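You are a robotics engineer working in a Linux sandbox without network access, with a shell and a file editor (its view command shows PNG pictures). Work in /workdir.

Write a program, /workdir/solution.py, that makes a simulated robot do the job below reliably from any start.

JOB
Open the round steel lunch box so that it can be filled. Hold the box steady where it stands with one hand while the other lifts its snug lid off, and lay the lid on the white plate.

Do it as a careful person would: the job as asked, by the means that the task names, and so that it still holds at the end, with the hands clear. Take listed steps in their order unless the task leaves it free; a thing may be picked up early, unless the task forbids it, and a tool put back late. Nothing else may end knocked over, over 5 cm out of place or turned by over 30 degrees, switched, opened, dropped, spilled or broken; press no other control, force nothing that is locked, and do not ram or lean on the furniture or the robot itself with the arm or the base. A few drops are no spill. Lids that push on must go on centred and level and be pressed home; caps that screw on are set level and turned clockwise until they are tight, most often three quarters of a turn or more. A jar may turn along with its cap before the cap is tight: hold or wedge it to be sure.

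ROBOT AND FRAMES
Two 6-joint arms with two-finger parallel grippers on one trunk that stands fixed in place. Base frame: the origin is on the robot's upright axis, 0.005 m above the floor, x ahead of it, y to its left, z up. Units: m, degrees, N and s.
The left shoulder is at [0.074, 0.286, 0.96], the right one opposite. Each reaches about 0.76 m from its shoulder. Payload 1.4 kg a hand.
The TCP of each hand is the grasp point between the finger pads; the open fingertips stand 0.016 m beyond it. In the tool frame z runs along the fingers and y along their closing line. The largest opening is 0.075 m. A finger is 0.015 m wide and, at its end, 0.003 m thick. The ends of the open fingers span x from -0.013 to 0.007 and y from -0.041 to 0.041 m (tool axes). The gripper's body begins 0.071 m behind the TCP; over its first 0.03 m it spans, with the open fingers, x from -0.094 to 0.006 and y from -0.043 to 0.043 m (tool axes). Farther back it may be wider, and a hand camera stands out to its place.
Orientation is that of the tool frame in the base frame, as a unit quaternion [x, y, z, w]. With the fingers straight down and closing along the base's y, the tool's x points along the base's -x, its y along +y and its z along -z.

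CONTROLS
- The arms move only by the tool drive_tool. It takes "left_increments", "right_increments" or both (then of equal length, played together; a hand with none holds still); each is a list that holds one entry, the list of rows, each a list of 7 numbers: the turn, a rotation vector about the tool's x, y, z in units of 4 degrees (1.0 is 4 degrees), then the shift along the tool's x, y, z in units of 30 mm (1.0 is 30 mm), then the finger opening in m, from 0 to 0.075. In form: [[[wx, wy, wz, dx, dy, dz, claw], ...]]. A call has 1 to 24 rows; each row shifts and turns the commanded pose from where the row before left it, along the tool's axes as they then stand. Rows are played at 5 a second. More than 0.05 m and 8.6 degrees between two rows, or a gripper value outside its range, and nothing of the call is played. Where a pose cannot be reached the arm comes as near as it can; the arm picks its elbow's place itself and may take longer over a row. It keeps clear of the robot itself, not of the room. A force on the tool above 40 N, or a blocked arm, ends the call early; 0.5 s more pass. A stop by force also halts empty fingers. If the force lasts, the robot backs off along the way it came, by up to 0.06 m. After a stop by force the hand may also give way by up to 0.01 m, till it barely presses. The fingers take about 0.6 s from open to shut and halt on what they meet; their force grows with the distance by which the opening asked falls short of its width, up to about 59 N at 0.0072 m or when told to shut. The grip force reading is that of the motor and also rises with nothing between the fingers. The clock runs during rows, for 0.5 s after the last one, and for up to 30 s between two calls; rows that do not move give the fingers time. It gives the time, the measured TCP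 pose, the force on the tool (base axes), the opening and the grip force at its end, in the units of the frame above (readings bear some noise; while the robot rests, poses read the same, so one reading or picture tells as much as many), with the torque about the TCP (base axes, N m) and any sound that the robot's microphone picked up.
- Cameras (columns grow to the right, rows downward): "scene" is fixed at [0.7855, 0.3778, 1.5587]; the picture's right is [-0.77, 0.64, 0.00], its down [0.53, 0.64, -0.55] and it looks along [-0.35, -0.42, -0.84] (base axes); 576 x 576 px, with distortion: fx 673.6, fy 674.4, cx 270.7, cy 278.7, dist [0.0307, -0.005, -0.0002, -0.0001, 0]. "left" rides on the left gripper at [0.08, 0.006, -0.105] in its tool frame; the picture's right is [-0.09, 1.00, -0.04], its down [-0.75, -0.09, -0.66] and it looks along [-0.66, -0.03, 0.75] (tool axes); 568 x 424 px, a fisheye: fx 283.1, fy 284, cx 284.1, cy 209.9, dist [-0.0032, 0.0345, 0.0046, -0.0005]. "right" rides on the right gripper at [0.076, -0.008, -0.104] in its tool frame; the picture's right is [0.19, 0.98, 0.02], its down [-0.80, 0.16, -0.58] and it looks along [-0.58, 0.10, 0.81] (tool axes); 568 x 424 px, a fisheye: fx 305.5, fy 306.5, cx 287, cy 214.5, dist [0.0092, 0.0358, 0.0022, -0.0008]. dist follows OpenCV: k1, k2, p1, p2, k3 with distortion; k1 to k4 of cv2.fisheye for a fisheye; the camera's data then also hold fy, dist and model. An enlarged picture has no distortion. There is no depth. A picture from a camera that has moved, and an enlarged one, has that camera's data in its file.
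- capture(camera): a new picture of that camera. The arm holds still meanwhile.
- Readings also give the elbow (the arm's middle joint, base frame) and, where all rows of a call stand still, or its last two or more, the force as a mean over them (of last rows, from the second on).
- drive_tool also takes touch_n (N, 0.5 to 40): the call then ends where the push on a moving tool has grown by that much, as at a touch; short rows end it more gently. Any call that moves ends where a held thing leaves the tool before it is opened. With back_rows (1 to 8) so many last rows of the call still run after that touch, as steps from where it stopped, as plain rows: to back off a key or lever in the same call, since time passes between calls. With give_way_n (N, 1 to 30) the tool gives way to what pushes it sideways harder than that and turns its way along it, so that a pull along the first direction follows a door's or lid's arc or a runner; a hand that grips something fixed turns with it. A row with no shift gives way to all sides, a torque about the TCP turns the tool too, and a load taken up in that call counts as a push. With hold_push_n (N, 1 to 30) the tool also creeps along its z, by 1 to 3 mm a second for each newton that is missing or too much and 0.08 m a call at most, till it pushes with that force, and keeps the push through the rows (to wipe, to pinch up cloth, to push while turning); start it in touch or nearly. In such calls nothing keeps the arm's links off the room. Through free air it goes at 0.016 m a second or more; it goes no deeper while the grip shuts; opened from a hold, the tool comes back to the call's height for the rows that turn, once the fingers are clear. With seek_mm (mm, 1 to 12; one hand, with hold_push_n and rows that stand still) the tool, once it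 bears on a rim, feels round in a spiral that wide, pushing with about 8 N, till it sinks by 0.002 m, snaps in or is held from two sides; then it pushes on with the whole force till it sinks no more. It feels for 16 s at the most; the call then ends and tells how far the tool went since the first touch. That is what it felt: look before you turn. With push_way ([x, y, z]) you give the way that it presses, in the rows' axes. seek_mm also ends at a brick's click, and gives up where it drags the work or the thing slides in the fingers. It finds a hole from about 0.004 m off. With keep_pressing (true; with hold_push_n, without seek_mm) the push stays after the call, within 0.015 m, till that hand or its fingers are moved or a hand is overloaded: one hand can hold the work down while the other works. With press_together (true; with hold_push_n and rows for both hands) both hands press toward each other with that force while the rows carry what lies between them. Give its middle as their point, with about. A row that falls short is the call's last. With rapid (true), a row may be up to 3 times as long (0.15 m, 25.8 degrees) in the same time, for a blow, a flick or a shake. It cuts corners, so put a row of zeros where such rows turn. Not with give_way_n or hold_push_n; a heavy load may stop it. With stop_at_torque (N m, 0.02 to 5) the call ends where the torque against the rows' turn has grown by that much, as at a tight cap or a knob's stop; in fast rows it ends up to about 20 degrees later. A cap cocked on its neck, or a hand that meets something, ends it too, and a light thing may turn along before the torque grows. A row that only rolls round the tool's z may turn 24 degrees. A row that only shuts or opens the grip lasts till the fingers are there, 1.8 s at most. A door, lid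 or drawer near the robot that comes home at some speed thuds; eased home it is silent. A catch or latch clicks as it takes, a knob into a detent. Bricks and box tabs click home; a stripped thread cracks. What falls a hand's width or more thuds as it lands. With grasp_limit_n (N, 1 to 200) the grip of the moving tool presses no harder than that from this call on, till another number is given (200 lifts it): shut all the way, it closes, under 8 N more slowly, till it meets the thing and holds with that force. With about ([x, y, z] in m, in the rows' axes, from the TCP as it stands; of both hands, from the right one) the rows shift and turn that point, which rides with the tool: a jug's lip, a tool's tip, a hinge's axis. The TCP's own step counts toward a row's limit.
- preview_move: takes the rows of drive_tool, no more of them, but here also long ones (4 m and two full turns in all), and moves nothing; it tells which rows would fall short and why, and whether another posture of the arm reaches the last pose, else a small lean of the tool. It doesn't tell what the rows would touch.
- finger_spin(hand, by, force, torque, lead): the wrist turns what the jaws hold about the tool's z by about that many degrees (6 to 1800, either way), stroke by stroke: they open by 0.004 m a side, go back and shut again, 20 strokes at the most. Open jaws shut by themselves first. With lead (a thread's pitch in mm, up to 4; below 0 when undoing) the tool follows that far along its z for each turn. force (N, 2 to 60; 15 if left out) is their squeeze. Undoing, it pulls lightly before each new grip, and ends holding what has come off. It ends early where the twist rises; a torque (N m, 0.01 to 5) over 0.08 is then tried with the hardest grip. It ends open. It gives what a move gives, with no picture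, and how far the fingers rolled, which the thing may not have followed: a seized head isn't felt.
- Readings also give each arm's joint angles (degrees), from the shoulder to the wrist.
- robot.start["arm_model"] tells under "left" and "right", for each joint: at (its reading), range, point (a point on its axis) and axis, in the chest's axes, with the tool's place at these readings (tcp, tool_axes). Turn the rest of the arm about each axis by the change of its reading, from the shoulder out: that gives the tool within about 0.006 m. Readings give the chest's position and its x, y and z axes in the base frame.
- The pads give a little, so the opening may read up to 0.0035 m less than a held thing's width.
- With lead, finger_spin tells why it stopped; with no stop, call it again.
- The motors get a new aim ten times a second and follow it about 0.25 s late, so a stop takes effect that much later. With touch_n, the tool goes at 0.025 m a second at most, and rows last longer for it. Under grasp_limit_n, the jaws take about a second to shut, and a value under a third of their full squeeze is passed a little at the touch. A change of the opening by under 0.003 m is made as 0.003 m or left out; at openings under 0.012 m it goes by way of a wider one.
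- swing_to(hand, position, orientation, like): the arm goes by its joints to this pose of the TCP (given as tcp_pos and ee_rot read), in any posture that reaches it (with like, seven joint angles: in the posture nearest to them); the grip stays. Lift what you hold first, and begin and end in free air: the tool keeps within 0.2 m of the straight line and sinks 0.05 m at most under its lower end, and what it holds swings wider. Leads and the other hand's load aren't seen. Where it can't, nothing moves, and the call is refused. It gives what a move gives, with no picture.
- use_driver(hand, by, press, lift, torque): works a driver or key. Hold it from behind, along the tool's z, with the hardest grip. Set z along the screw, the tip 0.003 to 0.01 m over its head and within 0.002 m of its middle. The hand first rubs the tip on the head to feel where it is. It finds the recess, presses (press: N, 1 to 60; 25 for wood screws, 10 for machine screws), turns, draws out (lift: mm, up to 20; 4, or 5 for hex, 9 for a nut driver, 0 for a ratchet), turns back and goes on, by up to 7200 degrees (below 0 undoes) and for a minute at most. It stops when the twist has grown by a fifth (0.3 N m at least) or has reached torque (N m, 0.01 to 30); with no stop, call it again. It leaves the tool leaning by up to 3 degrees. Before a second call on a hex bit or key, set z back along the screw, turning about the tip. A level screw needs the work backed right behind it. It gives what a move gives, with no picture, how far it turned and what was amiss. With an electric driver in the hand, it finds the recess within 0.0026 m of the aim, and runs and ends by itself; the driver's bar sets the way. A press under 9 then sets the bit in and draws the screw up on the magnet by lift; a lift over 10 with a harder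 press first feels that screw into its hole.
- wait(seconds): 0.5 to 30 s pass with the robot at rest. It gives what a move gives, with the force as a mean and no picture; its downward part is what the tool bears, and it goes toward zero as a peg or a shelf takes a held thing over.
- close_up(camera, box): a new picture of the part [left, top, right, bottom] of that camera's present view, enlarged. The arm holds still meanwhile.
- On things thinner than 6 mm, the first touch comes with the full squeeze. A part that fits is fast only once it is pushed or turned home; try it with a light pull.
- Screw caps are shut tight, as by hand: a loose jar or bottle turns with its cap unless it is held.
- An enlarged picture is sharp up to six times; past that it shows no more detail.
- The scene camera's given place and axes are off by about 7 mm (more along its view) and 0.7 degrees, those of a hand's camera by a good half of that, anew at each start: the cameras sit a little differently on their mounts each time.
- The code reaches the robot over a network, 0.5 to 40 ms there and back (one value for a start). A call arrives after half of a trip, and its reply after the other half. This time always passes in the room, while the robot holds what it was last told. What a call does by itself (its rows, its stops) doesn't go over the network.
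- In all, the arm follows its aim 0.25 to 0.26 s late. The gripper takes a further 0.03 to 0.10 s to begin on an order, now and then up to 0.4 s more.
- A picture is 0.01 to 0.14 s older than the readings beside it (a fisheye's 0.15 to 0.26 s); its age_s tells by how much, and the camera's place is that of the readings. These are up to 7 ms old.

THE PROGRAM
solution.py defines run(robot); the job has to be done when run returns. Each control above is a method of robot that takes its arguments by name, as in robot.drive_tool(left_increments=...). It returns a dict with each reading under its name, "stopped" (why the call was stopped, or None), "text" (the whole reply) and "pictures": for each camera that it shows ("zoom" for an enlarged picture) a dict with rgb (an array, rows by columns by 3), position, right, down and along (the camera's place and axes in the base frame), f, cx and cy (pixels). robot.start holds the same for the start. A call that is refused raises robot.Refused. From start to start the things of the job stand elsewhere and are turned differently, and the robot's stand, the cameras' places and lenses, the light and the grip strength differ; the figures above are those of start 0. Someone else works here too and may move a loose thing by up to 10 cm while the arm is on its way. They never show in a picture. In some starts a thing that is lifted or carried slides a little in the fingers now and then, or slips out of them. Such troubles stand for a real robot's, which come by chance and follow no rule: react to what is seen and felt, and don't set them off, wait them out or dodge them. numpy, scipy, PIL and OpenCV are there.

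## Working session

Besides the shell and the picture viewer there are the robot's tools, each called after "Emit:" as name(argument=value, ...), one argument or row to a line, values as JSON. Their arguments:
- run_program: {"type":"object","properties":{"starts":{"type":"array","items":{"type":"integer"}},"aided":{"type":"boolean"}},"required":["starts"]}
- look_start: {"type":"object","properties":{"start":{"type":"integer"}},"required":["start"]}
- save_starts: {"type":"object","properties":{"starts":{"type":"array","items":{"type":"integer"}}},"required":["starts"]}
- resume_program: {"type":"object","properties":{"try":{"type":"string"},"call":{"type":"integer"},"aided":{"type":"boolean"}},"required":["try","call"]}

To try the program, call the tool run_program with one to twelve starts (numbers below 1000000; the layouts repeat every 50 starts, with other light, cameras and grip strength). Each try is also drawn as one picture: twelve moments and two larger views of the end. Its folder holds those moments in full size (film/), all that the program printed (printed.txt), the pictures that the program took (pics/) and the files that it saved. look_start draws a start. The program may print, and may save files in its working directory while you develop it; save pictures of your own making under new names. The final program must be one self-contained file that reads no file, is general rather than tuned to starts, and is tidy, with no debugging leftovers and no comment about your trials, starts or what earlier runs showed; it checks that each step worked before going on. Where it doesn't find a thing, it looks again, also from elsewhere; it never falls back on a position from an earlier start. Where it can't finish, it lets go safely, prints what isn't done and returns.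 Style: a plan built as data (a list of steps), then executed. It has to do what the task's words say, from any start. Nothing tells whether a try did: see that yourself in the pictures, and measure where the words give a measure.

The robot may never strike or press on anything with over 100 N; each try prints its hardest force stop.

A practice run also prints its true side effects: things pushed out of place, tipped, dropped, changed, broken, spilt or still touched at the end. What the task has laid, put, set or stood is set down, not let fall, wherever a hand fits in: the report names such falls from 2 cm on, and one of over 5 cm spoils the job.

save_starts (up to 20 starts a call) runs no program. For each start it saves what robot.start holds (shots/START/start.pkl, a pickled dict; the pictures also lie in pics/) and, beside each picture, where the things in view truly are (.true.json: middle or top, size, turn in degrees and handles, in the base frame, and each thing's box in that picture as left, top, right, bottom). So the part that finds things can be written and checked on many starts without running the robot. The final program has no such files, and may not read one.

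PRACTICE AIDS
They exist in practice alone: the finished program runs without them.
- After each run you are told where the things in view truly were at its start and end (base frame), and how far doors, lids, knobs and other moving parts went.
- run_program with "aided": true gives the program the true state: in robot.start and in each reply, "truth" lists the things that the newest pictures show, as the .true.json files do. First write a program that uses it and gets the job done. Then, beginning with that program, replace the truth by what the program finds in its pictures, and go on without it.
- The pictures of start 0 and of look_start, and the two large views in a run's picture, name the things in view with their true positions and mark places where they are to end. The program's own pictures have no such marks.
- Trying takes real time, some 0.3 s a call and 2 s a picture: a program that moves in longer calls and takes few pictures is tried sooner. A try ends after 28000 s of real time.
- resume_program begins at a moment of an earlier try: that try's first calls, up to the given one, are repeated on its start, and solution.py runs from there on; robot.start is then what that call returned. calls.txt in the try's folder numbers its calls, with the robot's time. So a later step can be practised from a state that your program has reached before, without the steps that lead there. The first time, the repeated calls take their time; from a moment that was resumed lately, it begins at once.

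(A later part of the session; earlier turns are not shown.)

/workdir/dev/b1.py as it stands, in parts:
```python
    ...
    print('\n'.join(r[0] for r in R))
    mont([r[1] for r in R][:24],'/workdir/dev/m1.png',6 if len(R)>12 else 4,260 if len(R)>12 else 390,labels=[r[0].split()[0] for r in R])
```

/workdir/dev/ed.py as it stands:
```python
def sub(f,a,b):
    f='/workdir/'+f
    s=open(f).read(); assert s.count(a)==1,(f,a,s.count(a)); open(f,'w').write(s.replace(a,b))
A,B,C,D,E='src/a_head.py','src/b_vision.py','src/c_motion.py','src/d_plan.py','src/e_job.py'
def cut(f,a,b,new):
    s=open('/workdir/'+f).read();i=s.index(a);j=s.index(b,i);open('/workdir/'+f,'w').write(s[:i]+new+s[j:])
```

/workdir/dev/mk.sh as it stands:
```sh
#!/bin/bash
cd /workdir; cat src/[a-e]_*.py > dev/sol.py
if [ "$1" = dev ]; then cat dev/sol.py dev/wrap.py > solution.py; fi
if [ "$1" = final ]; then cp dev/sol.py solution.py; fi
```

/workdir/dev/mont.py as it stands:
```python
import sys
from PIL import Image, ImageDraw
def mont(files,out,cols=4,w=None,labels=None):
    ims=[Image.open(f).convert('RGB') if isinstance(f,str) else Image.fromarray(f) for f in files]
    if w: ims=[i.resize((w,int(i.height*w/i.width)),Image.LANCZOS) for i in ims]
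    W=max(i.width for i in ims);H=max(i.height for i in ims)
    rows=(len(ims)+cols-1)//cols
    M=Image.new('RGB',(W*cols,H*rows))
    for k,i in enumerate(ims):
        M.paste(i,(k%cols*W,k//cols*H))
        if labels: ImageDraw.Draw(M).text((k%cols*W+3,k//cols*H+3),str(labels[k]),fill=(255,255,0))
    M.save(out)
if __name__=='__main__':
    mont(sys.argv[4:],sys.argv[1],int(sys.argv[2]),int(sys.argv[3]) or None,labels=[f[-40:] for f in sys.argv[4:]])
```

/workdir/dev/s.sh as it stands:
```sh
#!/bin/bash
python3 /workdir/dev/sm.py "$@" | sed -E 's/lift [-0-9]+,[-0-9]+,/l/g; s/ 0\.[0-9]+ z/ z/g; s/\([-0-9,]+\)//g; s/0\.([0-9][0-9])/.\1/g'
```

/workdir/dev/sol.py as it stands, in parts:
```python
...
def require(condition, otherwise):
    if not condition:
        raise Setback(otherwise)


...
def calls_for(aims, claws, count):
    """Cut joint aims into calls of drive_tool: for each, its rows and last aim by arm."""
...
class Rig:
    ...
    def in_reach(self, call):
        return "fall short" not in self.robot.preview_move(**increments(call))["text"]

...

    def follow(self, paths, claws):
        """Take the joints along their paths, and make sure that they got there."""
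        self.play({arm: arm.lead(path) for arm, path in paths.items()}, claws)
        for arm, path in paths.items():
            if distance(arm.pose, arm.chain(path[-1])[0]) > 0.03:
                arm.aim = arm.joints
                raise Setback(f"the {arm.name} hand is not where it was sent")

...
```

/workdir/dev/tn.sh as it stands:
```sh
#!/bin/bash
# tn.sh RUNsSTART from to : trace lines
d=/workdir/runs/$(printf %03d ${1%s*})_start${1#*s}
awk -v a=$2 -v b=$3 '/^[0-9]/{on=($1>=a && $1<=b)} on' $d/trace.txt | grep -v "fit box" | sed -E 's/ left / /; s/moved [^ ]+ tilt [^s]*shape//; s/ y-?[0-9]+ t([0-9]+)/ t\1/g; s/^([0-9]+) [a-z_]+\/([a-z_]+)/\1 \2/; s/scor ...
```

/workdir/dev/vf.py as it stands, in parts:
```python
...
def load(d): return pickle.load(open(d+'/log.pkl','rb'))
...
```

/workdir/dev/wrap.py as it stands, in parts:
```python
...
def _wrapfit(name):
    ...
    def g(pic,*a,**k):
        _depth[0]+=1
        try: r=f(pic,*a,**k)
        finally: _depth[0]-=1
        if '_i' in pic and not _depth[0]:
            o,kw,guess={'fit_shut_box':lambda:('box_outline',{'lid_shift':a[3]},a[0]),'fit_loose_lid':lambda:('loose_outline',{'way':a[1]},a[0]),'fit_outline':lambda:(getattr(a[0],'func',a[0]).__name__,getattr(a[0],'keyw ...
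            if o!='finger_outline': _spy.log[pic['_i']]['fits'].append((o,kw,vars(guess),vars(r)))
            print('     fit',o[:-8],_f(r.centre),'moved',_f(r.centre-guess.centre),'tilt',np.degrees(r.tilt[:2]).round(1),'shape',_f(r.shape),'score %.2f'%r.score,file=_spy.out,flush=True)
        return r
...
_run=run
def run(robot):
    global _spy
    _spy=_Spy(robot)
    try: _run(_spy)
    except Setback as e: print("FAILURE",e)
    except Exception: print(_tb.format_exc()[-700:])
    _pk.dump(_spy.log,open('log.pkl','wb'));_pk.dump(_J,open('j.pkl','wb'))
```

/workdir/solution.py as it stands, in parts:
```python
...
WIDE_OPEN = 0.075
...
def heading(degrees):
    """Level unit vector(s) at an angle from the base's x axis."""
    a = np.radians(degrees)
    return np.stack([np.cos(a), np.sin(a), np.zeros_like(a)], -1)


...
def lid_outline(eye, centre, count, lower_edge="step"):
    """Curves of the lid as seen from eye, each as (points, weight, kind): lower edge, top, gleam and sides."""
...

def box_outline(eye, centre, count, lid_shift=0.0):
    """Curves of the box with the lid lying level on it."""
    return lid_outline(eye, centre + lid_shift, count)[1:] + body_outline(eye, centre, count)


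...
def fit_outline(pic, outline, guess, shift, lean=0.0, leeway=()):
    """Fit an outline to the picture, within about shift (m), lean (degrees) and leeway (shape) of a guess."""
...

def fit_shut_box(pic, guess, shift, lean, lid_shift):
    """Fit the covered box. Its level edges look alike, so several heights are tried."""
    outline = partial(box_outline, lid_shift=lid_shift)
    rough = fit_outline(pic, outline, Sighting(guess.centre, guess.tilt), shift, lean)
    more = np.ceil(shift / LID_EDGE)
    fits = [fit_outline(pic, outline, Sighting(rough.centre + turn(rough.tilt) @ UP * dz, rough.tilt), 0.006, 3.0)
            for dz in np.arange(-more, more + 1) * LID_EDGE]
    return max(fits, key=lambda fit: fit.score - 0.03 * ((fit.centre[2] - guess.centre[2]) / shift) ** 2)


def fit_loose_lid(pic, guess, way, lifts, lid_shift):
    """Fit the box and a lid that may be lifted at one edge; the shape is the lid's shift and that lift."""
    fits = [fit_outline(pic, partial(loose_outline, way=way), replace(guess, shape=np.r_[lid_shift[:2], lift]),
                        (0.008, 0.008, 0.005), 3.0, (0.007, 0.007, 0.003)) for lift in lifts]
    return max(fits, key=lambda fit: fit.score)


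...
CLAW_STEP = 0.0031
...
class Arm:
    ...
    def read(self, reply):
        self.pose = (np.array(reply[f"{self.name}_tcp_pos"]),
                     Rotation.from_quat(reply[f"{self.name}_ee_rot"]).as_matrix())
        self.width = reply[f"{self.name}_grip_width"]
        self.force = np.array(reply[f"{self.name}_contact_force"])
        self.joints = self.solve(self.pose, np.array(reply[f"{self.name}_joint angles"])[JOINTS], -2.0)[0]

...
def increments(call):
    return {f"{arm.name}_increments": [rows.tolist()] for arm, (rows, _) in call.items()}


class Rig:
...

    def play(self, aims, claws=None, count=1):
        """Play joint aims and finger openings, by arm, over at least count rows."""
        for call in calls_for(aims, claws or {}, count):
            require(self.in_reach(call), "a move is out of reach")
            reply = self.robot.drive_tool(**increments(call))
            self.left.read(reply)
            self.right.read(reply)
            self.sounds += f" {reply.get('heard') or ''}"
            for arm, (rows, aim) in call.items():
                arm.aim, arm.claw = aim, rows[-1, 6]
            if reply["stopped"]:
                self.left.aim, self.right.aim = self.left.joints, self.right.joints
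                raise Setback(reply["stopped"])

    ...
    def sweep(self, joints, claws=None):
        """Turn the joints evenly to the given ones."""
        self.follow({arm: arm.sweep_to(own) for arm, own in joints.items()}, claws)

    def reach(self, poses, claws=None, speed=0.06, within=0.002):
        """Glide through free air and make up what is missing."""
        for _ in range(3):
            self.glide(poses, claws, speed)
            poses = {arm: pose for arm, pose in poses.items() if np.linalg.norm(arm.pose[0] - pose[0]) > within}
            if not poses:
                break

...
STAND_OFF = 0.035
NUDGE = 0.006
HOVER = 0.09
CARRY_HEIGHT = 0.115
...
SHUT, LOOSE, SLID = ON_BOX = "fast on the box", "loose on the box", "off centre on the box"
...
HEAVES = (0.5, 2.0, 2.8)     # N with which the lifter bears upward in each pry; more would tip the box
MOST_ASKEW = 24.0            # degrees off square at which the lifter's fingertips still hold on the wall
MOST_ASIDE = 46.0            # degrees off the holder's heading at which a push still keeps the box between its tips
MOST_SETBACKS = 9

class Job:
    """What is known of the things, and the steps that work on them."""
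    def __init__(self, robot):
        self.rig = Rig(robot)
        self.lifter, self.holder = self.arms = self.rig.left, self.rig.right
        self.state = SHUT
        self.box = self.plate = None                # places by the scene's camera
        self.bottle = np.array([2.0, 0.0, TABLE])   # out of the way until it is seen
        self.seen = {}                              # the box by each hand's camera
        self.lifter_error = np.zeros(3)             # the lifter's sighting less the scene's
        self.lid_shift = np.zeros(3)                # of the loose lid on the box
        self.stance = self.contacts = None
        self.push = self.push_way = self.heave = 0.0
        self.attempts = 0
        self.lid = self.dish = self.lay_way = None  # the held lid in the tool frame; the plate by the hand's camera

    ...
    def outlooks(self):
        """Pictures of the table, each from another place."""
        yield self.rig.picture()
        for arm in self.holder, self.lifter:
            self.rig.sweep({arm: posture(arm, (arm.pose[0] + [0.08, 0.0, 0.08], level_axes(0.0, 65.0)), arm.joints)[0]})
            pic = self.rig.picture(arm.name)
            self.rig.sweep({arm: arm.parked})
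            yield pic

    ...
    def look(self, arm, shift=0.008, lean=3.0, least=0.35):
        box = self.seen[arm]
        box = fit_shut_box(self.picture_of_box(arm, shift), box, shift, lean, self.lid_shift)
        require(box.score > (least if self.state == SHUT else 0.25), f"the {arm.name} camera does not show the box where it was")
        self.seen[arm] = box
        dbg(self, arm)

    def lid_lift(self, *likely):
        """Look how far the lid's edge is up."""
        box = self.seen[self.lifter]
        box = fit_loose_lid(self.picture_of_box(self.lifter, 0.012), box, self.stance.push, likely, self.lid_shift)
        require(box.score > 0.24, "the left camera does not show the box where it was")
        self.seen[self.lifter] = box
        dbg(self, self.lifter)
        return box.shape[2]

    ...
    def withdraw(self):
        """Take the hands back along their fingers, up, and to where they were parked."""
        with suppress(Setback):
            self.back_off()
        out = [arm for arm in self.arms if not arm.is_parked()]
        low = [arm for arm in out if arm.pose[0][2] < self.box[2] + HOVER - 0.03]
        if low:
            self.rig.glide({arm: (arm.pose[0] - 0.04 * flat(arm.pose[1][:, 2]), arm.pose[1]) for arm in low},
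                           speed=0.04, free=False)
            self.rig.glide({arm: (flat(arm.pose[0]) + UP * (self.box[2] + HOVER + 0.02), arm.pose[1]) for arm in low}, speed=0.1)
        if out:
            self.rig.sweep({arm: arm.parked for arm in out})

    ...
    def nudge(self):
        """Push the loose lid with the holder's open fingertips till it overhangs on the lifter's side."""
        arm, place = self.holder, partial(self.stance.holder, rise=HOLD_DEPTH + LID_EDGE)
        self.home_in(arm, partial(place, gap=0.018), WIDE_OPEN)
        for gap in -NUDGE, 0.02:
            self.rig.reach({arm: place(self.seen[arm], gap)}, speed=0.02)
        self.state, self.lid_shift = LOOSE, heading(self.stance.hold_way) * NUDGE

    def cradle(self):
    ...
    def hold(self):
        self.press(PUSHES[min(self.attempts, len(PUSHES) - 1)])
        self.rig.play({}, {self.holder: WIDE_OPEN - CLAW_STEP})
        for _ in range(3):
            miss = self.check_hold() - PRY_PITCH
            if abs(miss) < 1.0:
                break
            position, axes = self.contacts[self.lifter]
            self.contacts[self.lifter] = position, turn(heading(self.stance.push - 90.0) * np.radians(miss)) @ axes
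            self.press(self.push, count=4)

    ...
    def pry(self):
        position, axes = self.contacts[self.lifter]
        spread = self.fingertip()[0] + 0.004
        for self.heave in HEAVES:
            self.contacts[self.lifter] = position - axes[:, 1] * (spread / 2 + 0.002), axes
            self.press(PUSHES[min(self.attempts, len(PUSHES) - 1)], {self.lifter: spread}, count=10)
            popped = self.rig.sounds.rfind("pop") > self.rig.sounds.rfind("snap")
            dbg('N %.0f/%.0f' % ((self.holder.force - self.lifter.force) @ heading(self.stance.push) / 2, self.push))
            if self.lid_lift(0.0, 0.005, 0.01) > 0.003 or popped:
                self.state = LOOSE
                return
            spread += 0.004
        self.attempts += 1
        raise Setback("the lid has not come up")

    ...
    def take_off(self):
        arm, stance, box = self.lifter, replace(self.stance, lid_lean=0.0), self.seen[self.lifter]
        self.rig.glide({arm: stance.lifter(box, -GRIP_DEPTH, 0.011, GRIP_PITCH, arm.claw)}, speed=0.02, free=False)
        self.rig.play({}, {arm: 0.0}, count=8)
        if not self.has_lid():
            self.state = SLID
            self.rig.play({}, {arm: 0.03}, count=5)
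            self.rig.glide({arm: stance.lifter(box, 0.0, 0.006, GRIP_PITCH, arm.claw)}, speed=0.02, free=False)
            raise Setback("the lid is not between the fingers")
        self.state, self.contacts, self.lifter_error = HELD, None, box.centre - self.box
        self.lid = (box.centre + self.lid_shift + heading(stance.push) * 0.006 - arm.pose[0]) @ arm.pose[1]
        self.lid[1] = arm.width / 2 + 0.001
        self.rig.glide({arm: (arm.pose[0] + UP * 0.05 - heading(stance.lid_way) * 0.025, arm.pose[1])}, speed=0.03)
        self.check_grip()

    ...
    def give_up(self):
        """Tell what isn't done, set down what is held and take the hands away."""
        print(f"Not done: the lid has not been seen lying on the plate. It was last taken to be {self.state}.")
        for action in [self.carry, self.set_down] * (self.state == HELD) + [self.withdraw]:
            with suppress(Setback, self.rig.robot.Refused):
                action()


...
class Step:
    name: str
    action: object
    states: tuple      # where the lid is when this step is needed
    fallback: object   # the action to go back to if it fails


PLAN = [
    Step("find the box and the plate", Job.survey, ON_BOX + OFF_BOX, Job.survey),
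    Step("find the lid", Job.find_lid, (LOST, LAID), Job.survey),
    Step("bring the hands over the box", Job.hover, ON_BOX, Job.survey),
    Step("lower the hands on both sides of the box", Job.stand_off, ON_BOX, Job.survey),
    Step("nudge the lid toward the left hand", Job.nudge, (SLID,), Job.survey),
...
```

Emit:
run_program(
  starts=[161,172,111,21,16],
  aided=true,
)

```text
start 161: the program ran to its end; ended at 129 s after 156 calls; force stops 0; side effects: none; picture: runs/037_start161/film.png
truly, at the start (base frame, m): steel lunch box middle [0.717, -0.053, 0.799], turned 0.0 degrees; snack plate middle [0.614, 0.139, 0.759], turned -4.0 degrees
truly, at the end (base frame, m): steel lunch box middle [0.725, -0.045, 0.799], turned -7.0 degrees; snack plate middle [0.614, 0.139, 0.759], turned -4.0 degrees; lunch box lid middle [0.616, 0.138, 0.761], turned 14.0 degrees
Done: the box is open and its lid lies on the plate.

start 172: the program ran to its end; ended at 464 s after 518 calls; force stops 0; side effects: none; picture: runs/037_start172/film.png
truly, at the start (base frame, m): steel lunch box middle [0.688, -0.039, 0.791], turned 80.0 degrees; snack plate middle [0.506, 0.218, 0.75], turned 4.0 degrees; lunch box lid middle [0.688, -0.039, 0.849], turned 80.0 degrees; nozzle cap middle [0.726, 0.071, 0.928], turned -60.0 degrees
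truly, at the end (base frame, m): steel lunch box middle [0.702, -0.007, 0.791], turned 90.0 degrees; snack plate middle [0.506, 0.218, 0.75], turned 4.0 degrees; nozzle cap middle [0.732, 0.072, 0.928], turned -57.0 degrees; lunch box lid middle [0.702, -0.007, 0.85], turned 89.0 degrees
  [stop] 49 hold stopped in row 1 (right hand): the held thing left the tool; the commanded pose is now the
Could not hold the box fast: stopped in row 1 (right hand): the held thing left the tool; the commanded pose is now the measured one
Could not set the left fingertips under the lid's edge: the left hand does not get to its place by the box
Could not pry the lid loose: the right hand does not get to its place by the box
Could not nudge the lid toward the left hand: the right hand does not get to its place by the box
Could not nudge the lid toward the left hand: the right hand does not get to its place by the box
Could not nudge the lid toward the left hand: the right hand does not get to its place by the box
Could not nudge the lid toward the left hand: the right hand does not get to its place by the box
Could not nudge the lid toward the left hand: the right hand does not get to its place by the box
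Could not nudge the lid toward the left hand: the right hand does not get to its place by the box
Not done: the lid has not been seen lying on the plate. It was last taken to be off centre on the box.

start 111: the program ran to its end; ended at 363 s after 423 calls; force stops 0; side effects: tiffin was pushed out of place; picture: runs/037_start111/film.png
truly, at the start (base frame, m): steel lunch box middle [0.717, -0.053, 0.799], turned 0.0 degrees; snack plate middle [0.614, 0.139, 0.759], turned -4.0 degrees; lunch box lid middle [0.717, -0.053, 0.858], turned 0.0 degrees
truly, at the end (base frame, m): steel lunch box middle [0.773, -0.031, 0.799], turned 27.0 degrees; snack plate middle [0.61, 0.138, 0.759], turned -1.0 degrees
  [stop] 55 hold stopped in row 1 (right hand): the held thing left the tool; the commanded pose is now the
Could not hold the box fast: stopped in row 1 (right hand): the held thing left the tool; the commanded pose is now the measured one
Could not set the left fingertips under the lid's edge: the left hand does not get to its place by the box
Could not set the left fingertips under the lid's edge: the left hand does not get to its place by the box
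Could not set the left fingertips under the lid's edge: the left hand does not get to its place by the box
Could not set the left fingertips under the lid's edge: the left hand does not get to its place by the box
Could not take the box between the right fingertips: the right hand does not get to its place by the box
Could not set the left fingertips under the lid's edge: the left hand does not get to its place by the box
Could not take the box between the right fingertips: the right hand does not get to its place by the box
Could not set the left fingertips under the lid's edge: the left hand does not get to its place by the box
Not done: the lid has not been seen lying on the plate. It was last taken to be fast on the box.

start 21: the program ran to its end; ended at 126 s after 153 calls; force stops 0; side effects: none; picture: runs/037_start21/film.png
truly, at the start (base frame, m): steel lunch box middle [0.576, -0.021, 0.789], turned 79.0 degrees; snack plate middle [0.585, 0.207, 0.748], turned -1.0 degrees; lunch box lid middle [0.576, -0.021, 0.847], turned 79.0 degrees
truly, at the end (base frame, m): steel lunch box middle [0.583, -0.012, 0.789], turned 78.0 degrees; snack plate middle [0.585, 0.208, 0.748], turned 1.0 degrees; lunch box lid middle [0.582, 0.208, 0.75], turned 115.0 degrees
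Done: the box is open and its lid lies on the plate.

start 16: the program ran to its end; ended at 120 s after 152 calls; force stops 0; side effects: none; picture: runs/037_start16/film.png
truly, at the start (base frame, m): steel lunch box middle [0.507, 0.003, 0.803], turned 13.0 degrees; snack plate middle [0.491, 0.203, 0.763], turned 3.0 degrees; lunch box lid middle [0.507, 0.003, 0.861], turned 13.0 degrees
truly, at the end (base frame, m): steel lunch box middle [0.512, 0.011, 0.803], turned 15.0 degrees; snack plate middle [0.491, 0.203, 0.763], turned 3.0 degrees; lunch box lid middle [0.49, 0.2, 0.764], turned 47.0 degrees
Done: the box is open and its lid lies on the plate.
```

```bash
cd /workdir && bash dev/s.sh 37 | cut -c1-260; bash dev/tn.sh 37s172 30 51 R | cut -c1-150;  bash dev/tn.sh 37s111 38 57 R | cut -c1-150; grep -E -A2 "nudge|_pry2" runs/037_start21/trace.txt | grep -v "fit box" | sed -E 's/L [^|]*\|//' | cut -c1-130 | sed -n 7,40p
```

```text
16: -90/-76/8/90 H z-12.1 a-92 p-1.2 N11/13 K17 H z-12.2 a-91 p-1.7 N24/27 H z-12.5 a-91 p-3.2 N24/27 N23/27 l4 z-15.8 | S r56 z-10.1 l9 z11.0 GRIP12.2 GRIP12.2 L.48 P.68 L.52 stay.72 P.66 L.47 onpl.00/.47 min .35
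21: -90/-76/0/86 H z-10.4 a-91 p-4.8 N12/13 K17 H z-10.4 a-91 p-4.4 N22/27 H z-10.1 a-91 p-3.8 N22/27 N21/27 l6 z-10.8 | S r55 z-11.2 l12 z11.5 L.48 P.75 L.50 stay.74 P.65 L.42 onpl.00/.42 min .37
111: -70/-52/0/66 H z-11.5 a-70 p-5.0 N15/13 K20 -62/-44/8/50 -62/-44/8/50 -62/-44/16/50 min .36
161: -70/-52/0/66 H z-11.8 a-71 p-3.2 N10/13 K19 H z-11.3 a-72 p-2.9 N22/23 N14/23 l6 z-12.4 | S r55 z-8.6 l14 z12.9 GRIP12.2 GRIP12.2 L.36 P.61 L.49 stay.60 P.49 L.35 onpl.00/.35 min .34
172: -72/-54/0/72 H z-10.7 a-77 p-3.8 N8/13 K23 -72/-54/0/72 H z-10.3 a-76 p-2.2 N13/13 K20 H z-10.0 a-71 p-2.2 N19/21 N18/21 l5 z-10.8 -70/-52/0/70 -70/-52/0/70 -70/-52/0/70 -70/-52/0/70 -70/-52/0/70 -70/-52/0/70 min .41
31 home_in L 662,32,841 F -8,2,4 w0.0 g43 | R 670,-86,850 F 2,-0,-0 w75.0 g0 
32 look PIC 15 box 688,-38,791 t0 lid 688,-38,849 t0 | s0.53 r64 z-11.7 a-78 p-3.7
34 press L 659,24,842 F -2,3,2 w0.0 g42 | R 669,-84,850 F -7,-3,2 w75.0 g0 
36 press L 657,19,843 F 10,7,-6 w0.0 g42 | R 667,-78,851 F 9,-10,-0 w75.0 g0 
37 look PIC 16 box 689,-38,791 t0 lid 689,-38,849 t0 | s0.54 r57 z-10.7 a-77 p-3.8 | N 8/13 | askew 22.67729379118522
47 press L 654,14,843 F -7,22,1 w0.0 g42 | R 664,-71,851 F 11,-21,-1 w75.1 g1 
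49 hold L 646,9,842 F -2,3,0 w0.0 g42 | R 678,-83,844 F -7,-2,2 w71.6 g3 stopped in row 1 (right hand): the held thing the tool; the commanded pose is
51 relax L 646,9,842 F -2,2,1 w0.0 g42 | R 678,-83,845 F -3,-2,0 w75.0 g0 
38 home_in L 698,22,844 F -1,1,2 w0.0 g39 | R 696,-96,837 F 2,-1,0 w75.0 g0 
39 look PIC 16 box 717,-53,799 t0 lid 717,-53,858 t0 | s0.50 r64 z-9.1 a-78 p-4.6
41 press L 692,14,841 F 11,-0,-6 w0.0 g39 | R 694,-93,838 F 12,-2,-2 w75.0 g0 
43 press L 691,8,841 F -13,15,6 w0.0 g40 | R 694,-87,837 F 4,-10,1 w75.0 g0 
44 look PIC 17 box 718,-53,800 t0 lid 718,-53,858 t0 | s0.48 r58 z-11.5 a-70 p-5.0 | N 15/13 | askew 20.153207419124406
53 press L 690,4,842 F -14,22,4 w0.0 g39 | R 693,-82,839 F 6,-20,-1 w75.0 g1 
55 hold L 660,-51,842 F 1,1,-1 w0.0 g0 | R 646,-10,839 F 2,0,2 w72.2 g0 stopped in row 1 (right hand): the held thing the tool; the commanded pose is 
57 relax L 660,-51,842 F 2,-1,-1 w0.0 g0 | R 646,-10,839 F 1,1,0 w75.0 g0 
79 _pry2/nudge t62  R 571,-74,859 F 8,-3,0 w75.1 g0 
81 _pry2/nudge t64  R 571,-74,857 F -1,-2,1 w75.1 g0 
83 _pry2/nudge t65  R 572,-73,856 F -3,-2,-0 w75.1 g0 
85 _pry2/nudge t67  R 569,-96,856 F -2,1,-2 w75.1 g0 
87 _pry2/cradle t68  R 565,-88,827 F -2,-1,1 w75.1 g0 
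88 cradle/look PIC 25 right box 581,-15,789 y79 t0 lid 581,-14,848 y76 t0
```

```bash
cd /workdir && n=$(grep -m1 -n "nudge/home_in" runs/037_start172/trace.txt | cut -d: -f1); sed -n "$((n-12)),$((n+22))p" runs/037_start172/trace.txt | sed -E 's/L [^|]*\|//' | cut -c1-110; python3 - <<'EOF'
import pickle,numpy as np,re
np.set_printoptions(precision=1,suppress=True,linewidth=160)
N=[int(l.split()[0]) for l in open('/workdir/runs/037_start172/trace.txt') if 'nudge/home_in' in l][:7]
for n,a,q0,aims,q1,_ in pickle.load(open('/workdir/runs/037_start172/j.pkl','rb')):
    if n in N: print(n,a[0],aims[-1],q1)
EOF
```

```text
     fit loose 692,-28,857 moved 1,0,1 tilt [-1.7 -1.5] shape -3,-1,5 score 0.45
      s0.45 r56 z-10.8 a-71 p-1.6
193 back_off/relax t150  R 676,-42,853 F 9,-17,-1 w73.3 g6 
195 relax/press t153  R 681,-54,856 F -7,-3,2 w75.0 g0 
197 stand_off/back_off t154  R 679,-53,857 F -8,-2,2 w75.0 g0 
199 _pry2/stand_off t155  R 663,-77,874 F 14,3,-3 w75.0 g0 
200 stand_off/look PIC 48 right box 703,-7,791 y90 t0 lid 703,-7,850 y91 t0
     fit box 701,-2,876 moved 6,-6,7 tilt [ 2.  -5.5] shape  score 0.61
      s0.61 r67 z6.1 a60
201 stand_off/look PIC 49 left box 703,-7,791 y90 t0 lid 703,-7,850 y91 t0
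     fit box 695,-13,858 moved 2,14,1 tilt [-1.8 -3.1] shape  score 0.47
      s0.47 r72 z5.3 a-57 p3.2
203 nudge/home_in t160  R 669,-64,887 F -10,-2,1 w75.0 g0 
205 nudge/home_in t161  R 670,-68,886 F 5,0,-1 w75.0 g0 
207 nudge/home_in t162  R 670,-68,885 F -3,-1,-0 w75.0 g0 
208 home_in/look PIC 50 right box 703,-7,791 y90 t0 lid 703,-7,850 y91 t0
     fit box 704,2,871 moved 3,5,-6 tilt [ 2.1 -5.3] shape  score 0.58
      s0.58 r60 z21.0 a62
210 nudge/home_in t164  R 674,-62,879 F -10,-1,2 w75.0 g0 
212 nudge/home_in t166  R 675,-64,886 F -10,-0,0 w75.0 g0 
214 nudge/home_in t167  R 674,-60,883 F -6,-2,0 w75.0 g0 
215 home_in/look PIC 51 right box 703,-7,791 y90 t0 lid 703,-7,850 y91 t0
     fit box 705,6,869 moved 1,4,-2 tilt [ 1.4 -4.6] shape  score 0.57
      s0.57 r55 z19.8 a63
217 nudge/home_in t169  R 675,-57,881 F 10,1,0 w75.0 g0 
219 nudge/home_in t170  R 673,-61,877 F -5,-0,-2 w75.0 g0 
221 nudge/home_in t171  R 674,-59,881 F -1,-0,1 w75.0 g0 
222 home_in/look PIC 52 right box 703,-7,791 y90 t0 lid 702,-7,850 y91 t0
     fit box 707,6,870 moved 2,-0,2 tilt [ 1.6 -5. ] shape  score 0.56
      s0.56 r55 z15.8 a61
224 survey/withdraw t174  R 659,-89,888 F 7,0,-0 w75.0 g0 
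226 survey/withdraw t175  R 657,-84,964 F 9,1,0 w75.0 g0 
228 withdraw/sweep t181  R 297,-158,1004 F 4,1,1 w75.0 g0 
230 withdraw/sweep t183  R 297,-158,1004 F 3,1,1 w75.0 g0 
231 survey/track_bottle PIC 53 scene box 703,-7,791 y90 t0 lid 702,-7,850 y91 t0
203 r [  9.   67.2  49.7   5.5  33.2 -32.3] [  9.5  66.4  49.8   5.3  29.9 -31.8]
205 r [  8.5  65.9  50.2   6.2  33.9 -33.5] [  9.2  66.4  49.4   6.7  30.3 -32.8]
207 r [  8.7  65.9  49.8   7.3  34.3 -34.1] [  9.3  66.2  49.9   6.5  30.8 -33.1]
210 r [  9.1  69.2  47.1   5.4  33.5 -31.7] [  9.6  69.   46.6   5.6  30.1 -31.1]
212 r [  8.7  68.4  47.    6.2  33.  -32.4] [  9.3  68.9  45.4   6.8  29.3 -31.6]
214 r [  9.5  68.3  45.8   9.1  34.2 -33.9] [ 10.   68.9  44.7   9.3  31.  -33. ]
217 r [ 10.2  68.3  45.1  10.4  36.2 -34.1] [ 10.5  68.8  44.6   9.8  32.7 -33.3]
```

```bash
cd /workdir && python3 - <<'EOF'
import sys,re
sys.path.insert(0,'/workdir/dev')
from ed import *
sub(B,'''def box_outline(eye, centre, count, lid_shift=0.0):
    """Curves of the box with the lid lying level on it."""
    return lid_outline(eye, centre + lid_shift, count)''','''def box_outline(eye, centre, count):
    """Curves of the box with the lid lying level on it."""
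    return lid_outline(eye, centre, count)''')
sub(B,'def fit_shut_box(pic, guess, shift, lean, lid_shift):','def fit_shut_box(pic, guess, shift, lean):')
sub(B,'''    outline = partial(box_outline, lid_shift=lid_shift)
    rough = fit_outline(pic, outline,''','''    rough = fit_outline(pic, box_outline,''')
sub(B,'fits = [fit_outline(pic, outline, Sighting','fits = [fit_outline(pic, box_outline, Sighting')
sub(B,'def fit_loose_lid(pic, guess, way, lifts, lid_shift):','def fit_loose_lid(pic, guess, way, lifts):')
sub(B,'np.r_[lid_shift[:2], lift]','np.array([0.0, 0.0, lift])')
sub(E,'''        self.lid_shift = np.zeros(3)                # of the loose lid on the box
''','')
sub(E,'lean, self.lid_shift)','lean)')
sub(E,'likely, self.lid_shift)','likely)')
sub(E,'box.centre + self.lid_shift + ','box.centre + ')
sub(E,'''        for gap in -NUDGE, 0.02:''','''        for gap in -0.001, 0.02:''')
sub(E,'''        self.state, self.lid_shift = LOOSE, heading(self.stance.hold_way) * NUDGE
''','''        self.state = LOOSE
''')
sub(D,'NUDGE = 0.006\n','')
sub('dev/wrap.py',"{'lid_shift':a[3]}","{}")
sub(C,'''    def play(self, aims, claws=None, count=1):''','''    def play(self, aims, claws=None, count=1, **options):''')
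sub(C,'''drive_tool(**increments(call))''','''drive_tool(**increments(call), **options)''')
sub(C,'''    def reach(self, poses''','''    def park(self, arms):
        """Bring the arms to where they began. Rows only add up, so the last bit goes to the pose itself."""
        self.sweep({arm: arm.parked for arm in arms})
        for arm in arms:
            position, orientation, joints = (self.robot.start[f"{arm.name}_{key}"]
                                             for key in ("tcp_pos", "ee_rot", "joint angles"))
            arm.read(self.robot.swing_to(hand=arm.name, position=position, orientation=orientation, like=joints))
            arm.aim = arm.parked

    def reach(self, poses''')
sub(E,'self.rig.sweep({arm: arm.parked for arm in out})','self.rig.park(out)')
sub(E,'self.rig.sweep({arm: arm.parked})','self.rig.park([arm])')
sub(E,'{self.holder: WIDE_OPEN - CLAW_STEP})','{self.holder: WIDE_OPEN - CLAW_STEP}, grasp_limit_n=HOLDER_GRIP)')
sub(E,'MOST_ASKEW =','HOLDER_GRIP = 8.0            # N; a harder grip would squeeze the box out from between the fingertips\nMOST_ASKEW =')
sub(E,'MOST_SETBACKS = 9','ROUNDS = 8')
sub(E,'''    states: tuple      # where the lid is when this step is needed
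    fallback: object   # the action to go back to if it fails
''','''    states: tuple  # where the lid is when this step is needed
''')
s=open('/workdir/'+E).read()
s=re.sub(r'(Step\(".*), Job\.(survey|stand_off)\),\n',r'\1),\n',s)
s=s[:s.index('def run(robot)')]+'''def run(robot):
    """Go through the plan; after a setback begin again, leaving out what is done."""
    job = Job(robot)
    for _ in range(ROUNDS):
        for step in PLAN:
            try:
                if job.state in step.states:
                    step.action(job)
            except (Setback, robot.Refused) as why:
                print(f"Could not {step.name}: {why}")
                break
        else:
            print("Done: the box is open and its lid lies on the plate.")
            return
    job.give_up()
'''
open('/workdir/'+E,'w').write(s)
EOF
bash dev/mk.sh dev
cat > dev/x5.py <<'EOF'

def _run(robot):
    job=Job(robot);rig=job.rig;arm=rig.right
    def show(t): print(t,(arm.aim-arm.joints).round(1),(arm.joints-arm.parked).round(1))
    d=np.array([8,8,-8,8,-8,8.])
    for k in range(2):
        rig.sweep({arm:arm.parked+d});show('out')
        if k==0: arm.aim=arm.aim+[0.5,0,1,3,-3,2]
        rig.sweep({arm:arm.parked});show('back')
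        rig.park([arm]);show('park')
        print(robot.last['text'][:150].replace('\n','|'))
        rig.play({},{arm:arm.claw},3);show('rest')
    rig.play({},{arm:0.0},8,grasp_limit_n=8);print(robot.last['right_grip_force'])
    rig.play({},{rig.left:0.0},8);print(robot.last['left_grip_force'])
EOF
cat dev/x5.py >> solution.py
```

```text
(no output)
```

Emit:
run_program(
  starts=[111],
  aided=true,
)

```text
start 111: the program ran to its end; ended at 0 s after 1 calls; force stops 0; side effects: none; picture: runs/038_start111/film.png
truly, at the start (base frame, m): steel lunch box middle [0.717, -0.053, 0.799], turned 0.0 degrees; snack plate middle [0.614, 0.139, 0.759], turned -4.0 degrees; lunch box lid middle [0.717, -0.053, 0.858], turned 0.0 degrees
truly, at the end (base frame, m): steel lunch box middle [0.717, -0.053, 0.799], turned 0.0 degrees; snack plate middle [0.614, 0.139, 0.759], turned -4.0 degrees; lunch box lid middle [0.717, -0.053, 0.858], turned 0.0 degrees
FAILURE a move is out of reach
```

```bash
cd /workdir && cut -c1-200 runs/038_start111/texts.txt; sed -i 's/\[8,8,-8,8,-8,8.\]/[-8,3,-8,-8,-8,8.]/; s/\[0.5,0,1,3,-3,2\]/[0.5,0,1,3,3,2]/' dev/x5.py; bash dev/mk.sh dev; cat dev/x5.py >> solution.py; python3 - <<'EOF'
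import pickle,numpy as np
np.set_printoptions(precision=2,suppress=True,linewidth=160)
D=[pickle.load(open(f'/workdir/shots/{s}/start.pkl','rb')) for s in [*range(30),*range(50,80)]]
for k in('left_tcp_pos','right_tcp_pos','left_joint angles','right_joint angles'): print(k,*np.percentile([d[k] for d in D],[0,100],axis=0))
print(np.percentile([d['left_tcp_pos'][1]-d['right_tcp_pos'][1] for d in D],[0,50,100]),D[0]['arm_model']['left']['range'])
EOF
```

```text
#1 right hand would fall short: row 2, 3 (row 2: joint 4 at its end (1 is at the shoulder); short by 0.009 m and 2.0 degrees; no clear posture reaches the last pose from here; it does with the tool tu
left_tcp_pos [0.25 0.02 0.99] [0.32 0.23 1.03]
right_tcp_pos [ 0.25 -0.26  0.99] [ 0.35 -0.06  1.03]
left_joint angles [13.6  4.1  0.  66.9 78.9 89.3 13.6] [47.7 25.   0.  95.1 87.6 90.4 47.6]
right_joint angles [ 8.7  3.4  0.  78.8 78.9 89.3  8.7] [43.7 16.8  0.  97.2 87.6 90.4 43.6]
[0.19 0.26 0.36] [[-148.0, 173.0], [-88.0, 118.0], [0.0, 0.0], [2.0, 175.0], [-88.0, 88.0], [2.0, 178.0], [-118.0, 118.0]]
```

Emit:
run_program(
  starts=[111],
  aided=true,
)

```text
start 111: the program ran to its end; ended at 19 s after 22 calls; force stops 0; side effects: none; picture: runs/039_start111/film.png
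truly, at the start (base frame, m): steel lunch box middle [0.717, -0.053, 0.799], turned 0.0 degrees; snack plate middle [0.614, 0.139, 0.759], turned -4.0 degrees; lunch box lid middle [0.717, -0.053, 0.858], turned 0.0 degrees
truly, at the end (base frame, m): steel lunch box middle [0.717, -0.053, 0.799], turned 0.0 degrees; snack plate middle [0.614, 0.139, 0.759], turned -4.0 degrees; lunch box lid middle [0.717, -0.053, 0.858], turned 0.0 degrees
out [-0.2  0.7 -0.5 -0.  -0.3  0.3] [-8.   3.2 -7.9 -8.3 -8.   8. ]
back [1.1 0.2 0.5 3.7 2.4 2.5] [-0.8 -1.1 -0.1 -3.4 -2.  -2.8]
park [ 0.1 -0.1  0.1  0.   0.3  0.3] [-0.1  0.1 -0.1 -0.  -0.3 -0.3]
clock: 4.7|left_tcp_pos: [0.2587, 0.0851, 1.0061]|left_ee_rot: [0.0, 1.0, -0.004, -0.001]|left_contact_force: [0.5, 0.4, 0.4]|left_wrist_torque: [0.03
rest [ 0.1 -0.   0.   0.   0.3  0.3] [-0.1  0.  -0.  -0.  -0.3 -0.3]
out [-0.3  0.4 -0.3 -0.4 -0.4  0.4] [-8.   3.5 -8.2 -7.9 -8.   7.9]
back [ 0.3 -0.8  0.5  0.2  0.6  0. ] [-0.1 -0.1 -0.   0.1 -0.3 -0.3]
park [ 0.  -0.  -0.1  0.1 -0.1  0. ] [-0.   0.   0.1 -0.1  0.1 -0. ]
clock: 10.6|left_tcp_pos: [0.2587, 0.0852, 1.0061]|left_ee_rot: [0.0, 1.0, -0.004, -0.001]|left_contact_force: [0.5, 0.1, 0.3]|left_wrist_torque: [0.0
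rest [ 0.  -0.  -0.1  0.1 -0.1  0. ] [-0.   0.   0.1 -0.1  0.1 -0. ]
0.1
38.7
```

```bash
cd /workdir && python3 - <<'EOF'
import sys,re
sys.path.insert(0,'/workdir/dev')
from ed import *
cut(C,'    def play(self, aims','    def follow(','''    def take_in(self, reply):
        """Note a move's readings. A stop puts the aims of both arms where the arms are."""
        self.sounds += f" {reply.get('heard') or ''}"
        for arm in self.left, self.right:
            arm.read(reply)
            if reply["stopped"]:
                arm.aim = arm.joints
        require(not reply["stopped"], reply["stopped"])

    def play(self, aims, claws=None, count=1, **options):
        """Play joint aims and finger openings, by arm, over at least count rows."""
        for call in calls_for(aims, claws or {}, count):
            require(self.in_reach(call), "a move is out of reach")
            reply = self.robot.drive_tool(**increments(call), **options)
            for arm, (rows, aim) in call.items():
                arm.aim, arm.claw = aim, rows[-1, 6]
            self.take_in(reply)

''')
cut(C,'    def park(self, arms)','    def reach(','''    def park(self, arm):
        """Swing an arm to where it began, which also clears any error that its rows have added up."""
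        position, orientation, joints = (self.robot.start[f"{arm.name}_{key}"]
                                         for key in ("tcp_pos", "ee_rot", "joint angles"))
        reply = self.robot.swing_to(hand=arm.name, position=position, orientation=orientation, like=joints)
        arm.aim = arm.parked
        self.take_in(reply)

''')
sub(E,'''        if out:
            self.rig.park(out)
''','''        for arm in out:
            self.rig.park(arm)
''')
sub(E,'self.rig.park([arm])','self.rig.park(arm)')
EOF
bash dev/mk.sh dev
```

```text
(no output)
```

Emit:
run_program(
  starts=[111,172,211,205,222,261],
  aided=true,
)

```text
start 111: the program ran to its end; ended at 297 s after 369 calls; force stops 0; side effects: none; picture: runs/040_start111/film.png
truly, at the start (base frame, m): steel lunch box middle [0.717, -0.053, 0.799], turned 0.0 degrees; snack plate middle [0.614, 0.139, 0.759], turned -4.0 degrees; lunch box lid middle [0.717, -0.053, 0.858], turned 0.0 degrees
truly, at the end (base frame, m): steel lunch box middle [0.719, -0.054, 0.799], turned -8.0 degrees; snack plate middle [0.614, 0.139, 0.759], turned -4.0 degrees; lunch box lid middle [0.616, 0.138, 0.761], turned 10.0 degrees
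Could not set the left fingertips under the lid's edge: the fingertips do not bear well on the box
Could not lower the lid: the plate is no longer where it was
Could not lower the lid: the plate is no longer where it was
Could not lower the lid: the plate is no longer where it was
Could not lower the lid: the plate is no longer where it was
Could not lower the lid: the plate is no longer where it was
Could not lower the lid: the plate is no longer where it was
Could not lower the lid: the plate is no longer where it was
Not done: the lid has not been seen lying on the plate. It was last taken to be in the left hand.

start 172: the program ran to its end; ended at 96 s after 121 calls; force stops 0; side effects: none; picture: runs/040_start172/film.png
truly, at the start (base frame, m): steel lunch box middle [0.688, -0.039, 0.791], turned 80.0 degrees; snack plate middle [0.506, 0.218, 0.75], turned 4.0 degrees; lunch box lid middle [0.688, -0.039, 0.849], turned 80.0 degrees; nozzle cap middle [0.726, 0.071, 0.928], turned -60.0 degrees
truly, at the end (base frame, m): steel lunch box middle [0.692, -0.037, 0.791], turned 92.0 degrees; snack plate middle [0.506, 0.218, 0.75], turned 4.0 degrees; lunch box lid middle [0.504, 0.221, 0.752], turned 91.0 degrees; nozzle cap middle [0.726, 0.071, 0.928], turned -60.0 degrees
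Done: the box is open and its lid lies on the plate.

start 211: the program ran to its end; ended at 98 s after 124 calls; force stops 0; side effects: none; picture: runs/040_start211/film.png
truly, at the start (base frame, m): steel lunch box middle [0.717, -0.053, 0.799], turned 0.0 degrees; snack plate middle [0.614, 0.139, 0.759], turned -4.0 degrees
truly, at the end (base frame, m): steel lunch box middle [0.719, -0.051, 0.799], turned -5.0 degrees; snack plate middle [0.614, 0.139, 0.759], turned -4.0 degrees; lunch box lid middle [0.614, 0.139, 0.761], turned 19.0 degrees
Done: the box is open and its lid lies on the plate.

start 205: the program ran to its end; ended at 132 s after 156 calls; force stops 0; side effects: none; picture: runs/040_start205/film.png
truly, at the start (base frame, m): steel lunch box middle [0.705, -0.054, 0.805], turned 76.0 degrees; snack plate middle [0.565, 0.212, 0.764], turned 2.0 degrees; lunch box lid middle [0.705, -0.054, 0.863], turned 76.0 degrees
truly, at the end (base frame, m): steel lunch box middle [0.712, -0.052, 0.805], turned 89.0 degrees; snack plate middle [0.565, 0.212, 0.764], turned 2.0 degrees; lunch box lid middle [0.563, 0.211, 0.766], turned 110.0 degrees
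Done: the box is open and its lid lies on the plate.

start 222: the program ran to its end; ended at 94 s after 117 calls; force stops 0; side effects: none; picture: runs/040_start222/film.png
truly, at the start (base frame, m): steel lunch box middle [0.688, -0.039, 0.791], turned 80.0 degrees; snack plate middle [0.506, 0.218, 0.75], turned 4.0 degrees; lunch box lid middle [0.688, -0.039, 0.849], turned 80.0 degrees; nozzle cap middle [0.726, 0.071, 0.928], turned -60.0 degrees
truly, at the end (base frame, m): steel lunch box middle [0.692, -0.039, 0.791], turned 94.0 degrees; snack plate middle [0.506, 0.218, 0.75], turned 4.0 degrees; lunch box lid middle [0.505, 0.218, 0.752], turned 93.0 degrees; nozzle cap middle [0.726, 0.071, 0.928], turned -59.0 degrees
Done: the box is open and its lid lies on the plate.

start 261: the program ran to its end; ended at 104 s after 132 calls; force stops 0; side effects: none; picture: runs/040_start261/film.png
truly, at the start (base frame, m): steel lunch box middle [0.717, -0.053, 0.799], turned 0.0 degrees; snack plate middle [0.614, 0.139, 0.759], turned -4.0 degrees
truly, at the end (base frame, m): steel lunch box middle [0.719, -0.051, 0.799], turned -4.0 degrees; snack plate middle [0.614, 0.139, 0.759], turned -4.0 degrees; lunch box lid middle [0.579, 0.136, 0.766], turned 5.0 degrees
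Done: the box is open and its lid lies on the plate.
```

```bash
cd /workdir && bash dev/s.sh 40 | cut -c1-330; grep -h -E "^[0-9]+ hold t" runs/040*/trace.txt | sed -E 's/.*\|//' | paste -s; python3 dev/vf.py 4 320 "40s111:check_plate#0,look_at_plate#0,check_hold#0" "40s261:look_at_plate#0,look_at_plate#1,check_grip#1,check_plate#0,-1" 2>&1 | tail -3; grep -E "fit (plate|lid)|^ +(plate|box) " runs/040_start261/trace.txt
```

```text
111: -70/-52/0/66 H z-15.7 a-68 p-3.3 N12/13 K15 H z-18.9 a-74 p-2.3 N14/13 -70/-52/0/66 H z-15.4 a-66 p-2.5 N13/13 K11 H z-12.9 a-82 p-1.4 N11/13 K29 H z-11.3 a-71 p-1.5 N15/13 K20 H z-11.4 a-71 p-2.0 N18/23 H z-11.3 a-71 p-2.7 N21/23 N18/23 l8 z-11.6 | S r56 z-6.1 l16 z15.3 GRIP12.1 GRIP12.1 L.41 P.69 L.49 stay.21 P.70 L.54 st
172: -72/-54/0/72 H z-9.2 a-67 p-4.0 N10/13 K11 H z-9.3 a-64 p-4.2 N20/25 H z-9.3 a-64 p-3.1 N18/25 N18/25 l7 z-9.0 | S r55 z-8.5 l9 z6.1 L.41 P.73 L.51 stay.71 P.59 L.42 onpl.00/.42 min .43
205: -72/-54/0/70 H z-8.4 a-64 p-4.3 N6/13 K8 H z-17.5 a-80 p-2.6 N12/13 K27 H z-15.7 a-72 p-1.1 N10/13 K18 H z-15.7 a-72 p-1.4 N18/23 H z-16.2 a-73 p-3.2 N16/23 N15/23 l7 z-16.1 | S r55 z-11.2 l6 z7.3 GRIP12.5 GRIP12.5 L.38 P.61 L.57 stay.67 P.50 L.42 onpl.00/.42 min .44
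211: -70/-52/0/66 H z-11.7 a-73 p-3.1 N10/13 K20 H z-11.5 a-72 p-3.2 N17/23 N15/23 l6 z-11.4 | S r58 z-6.8 l13 z12.1 GRIP12.0 GRIP12.0 L.39 P.74 L.48 stay.63 P.39 L.41 onpl.00/.41 min 0.4
222: -72/-54/0/72 H z-11.0 a-66 p-3.8 N13/13 K10 H z-10.9 a-62 p-3.6 N23/25 N17/25 l7 z-11.5 | S r56 z-8.4 l5 z5.8 L.41 P.71 L.50 stay.59 P.59 L.37 onpl.00/.37 min 0.4
261: -68/-50/0/66 H z-6.7 a-70 p-4.2 N12/13 K20 H z-6.7 a-71 p-4.2 N22/23 H z-6.5 a-71 p-3.2 N11/21 N15/23 l5 z-9.0 | S r56 z-8.0 l12 z12.1 GRIP12.0 GRIP12.0 L.43 P.44 L.50 stay.71 P.36 L.29 onpl.00/.29 min 0.4
 R 692,-85,838 F 11,-18,1 w74.8 g10 	 R 667,-72,850 F 8,-20,-0 w72.4 g8 	 R 684,-91,845 F 9,-18,-0 w72.3 g8 	 R 691,-83,842 F 2,-20,1 w75.0 g11 	 R 664,-74,845 F 12,-19,-1 w72.4 g8 	 R 694,-82,838 F 12,-19,-0 w74.6 g10 
      plate [0.6   0.144 0.764] 0.8064358
      box [ 0.702 -0.048  0.845] 0.28140995
      box [ 0.786 -0.069  0.845] 0.39624637
     fit lid 708,-38,905 moved 1,7,-0 tilt [12.7  7.5] shape  score 0.43
     fit plate 578,134,786 moved 43,-23,14 tilt [ 3.8 -0.9] shape  score 0.44
     fit lid 575,132,817 moved 1,-1,-2 tilt [21.2 16.6] shape  score 0.50
     fit plate 589,127,773 moved 11,-7,-13 tilt [ 4.1 -1.4] shape  score 0.36
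      plate [0.6   0.144 0.764] 0.57100207
     fit lid 564,145,760 moved -36,1,9 tilt [0. 0.] shape  score 0.29
```

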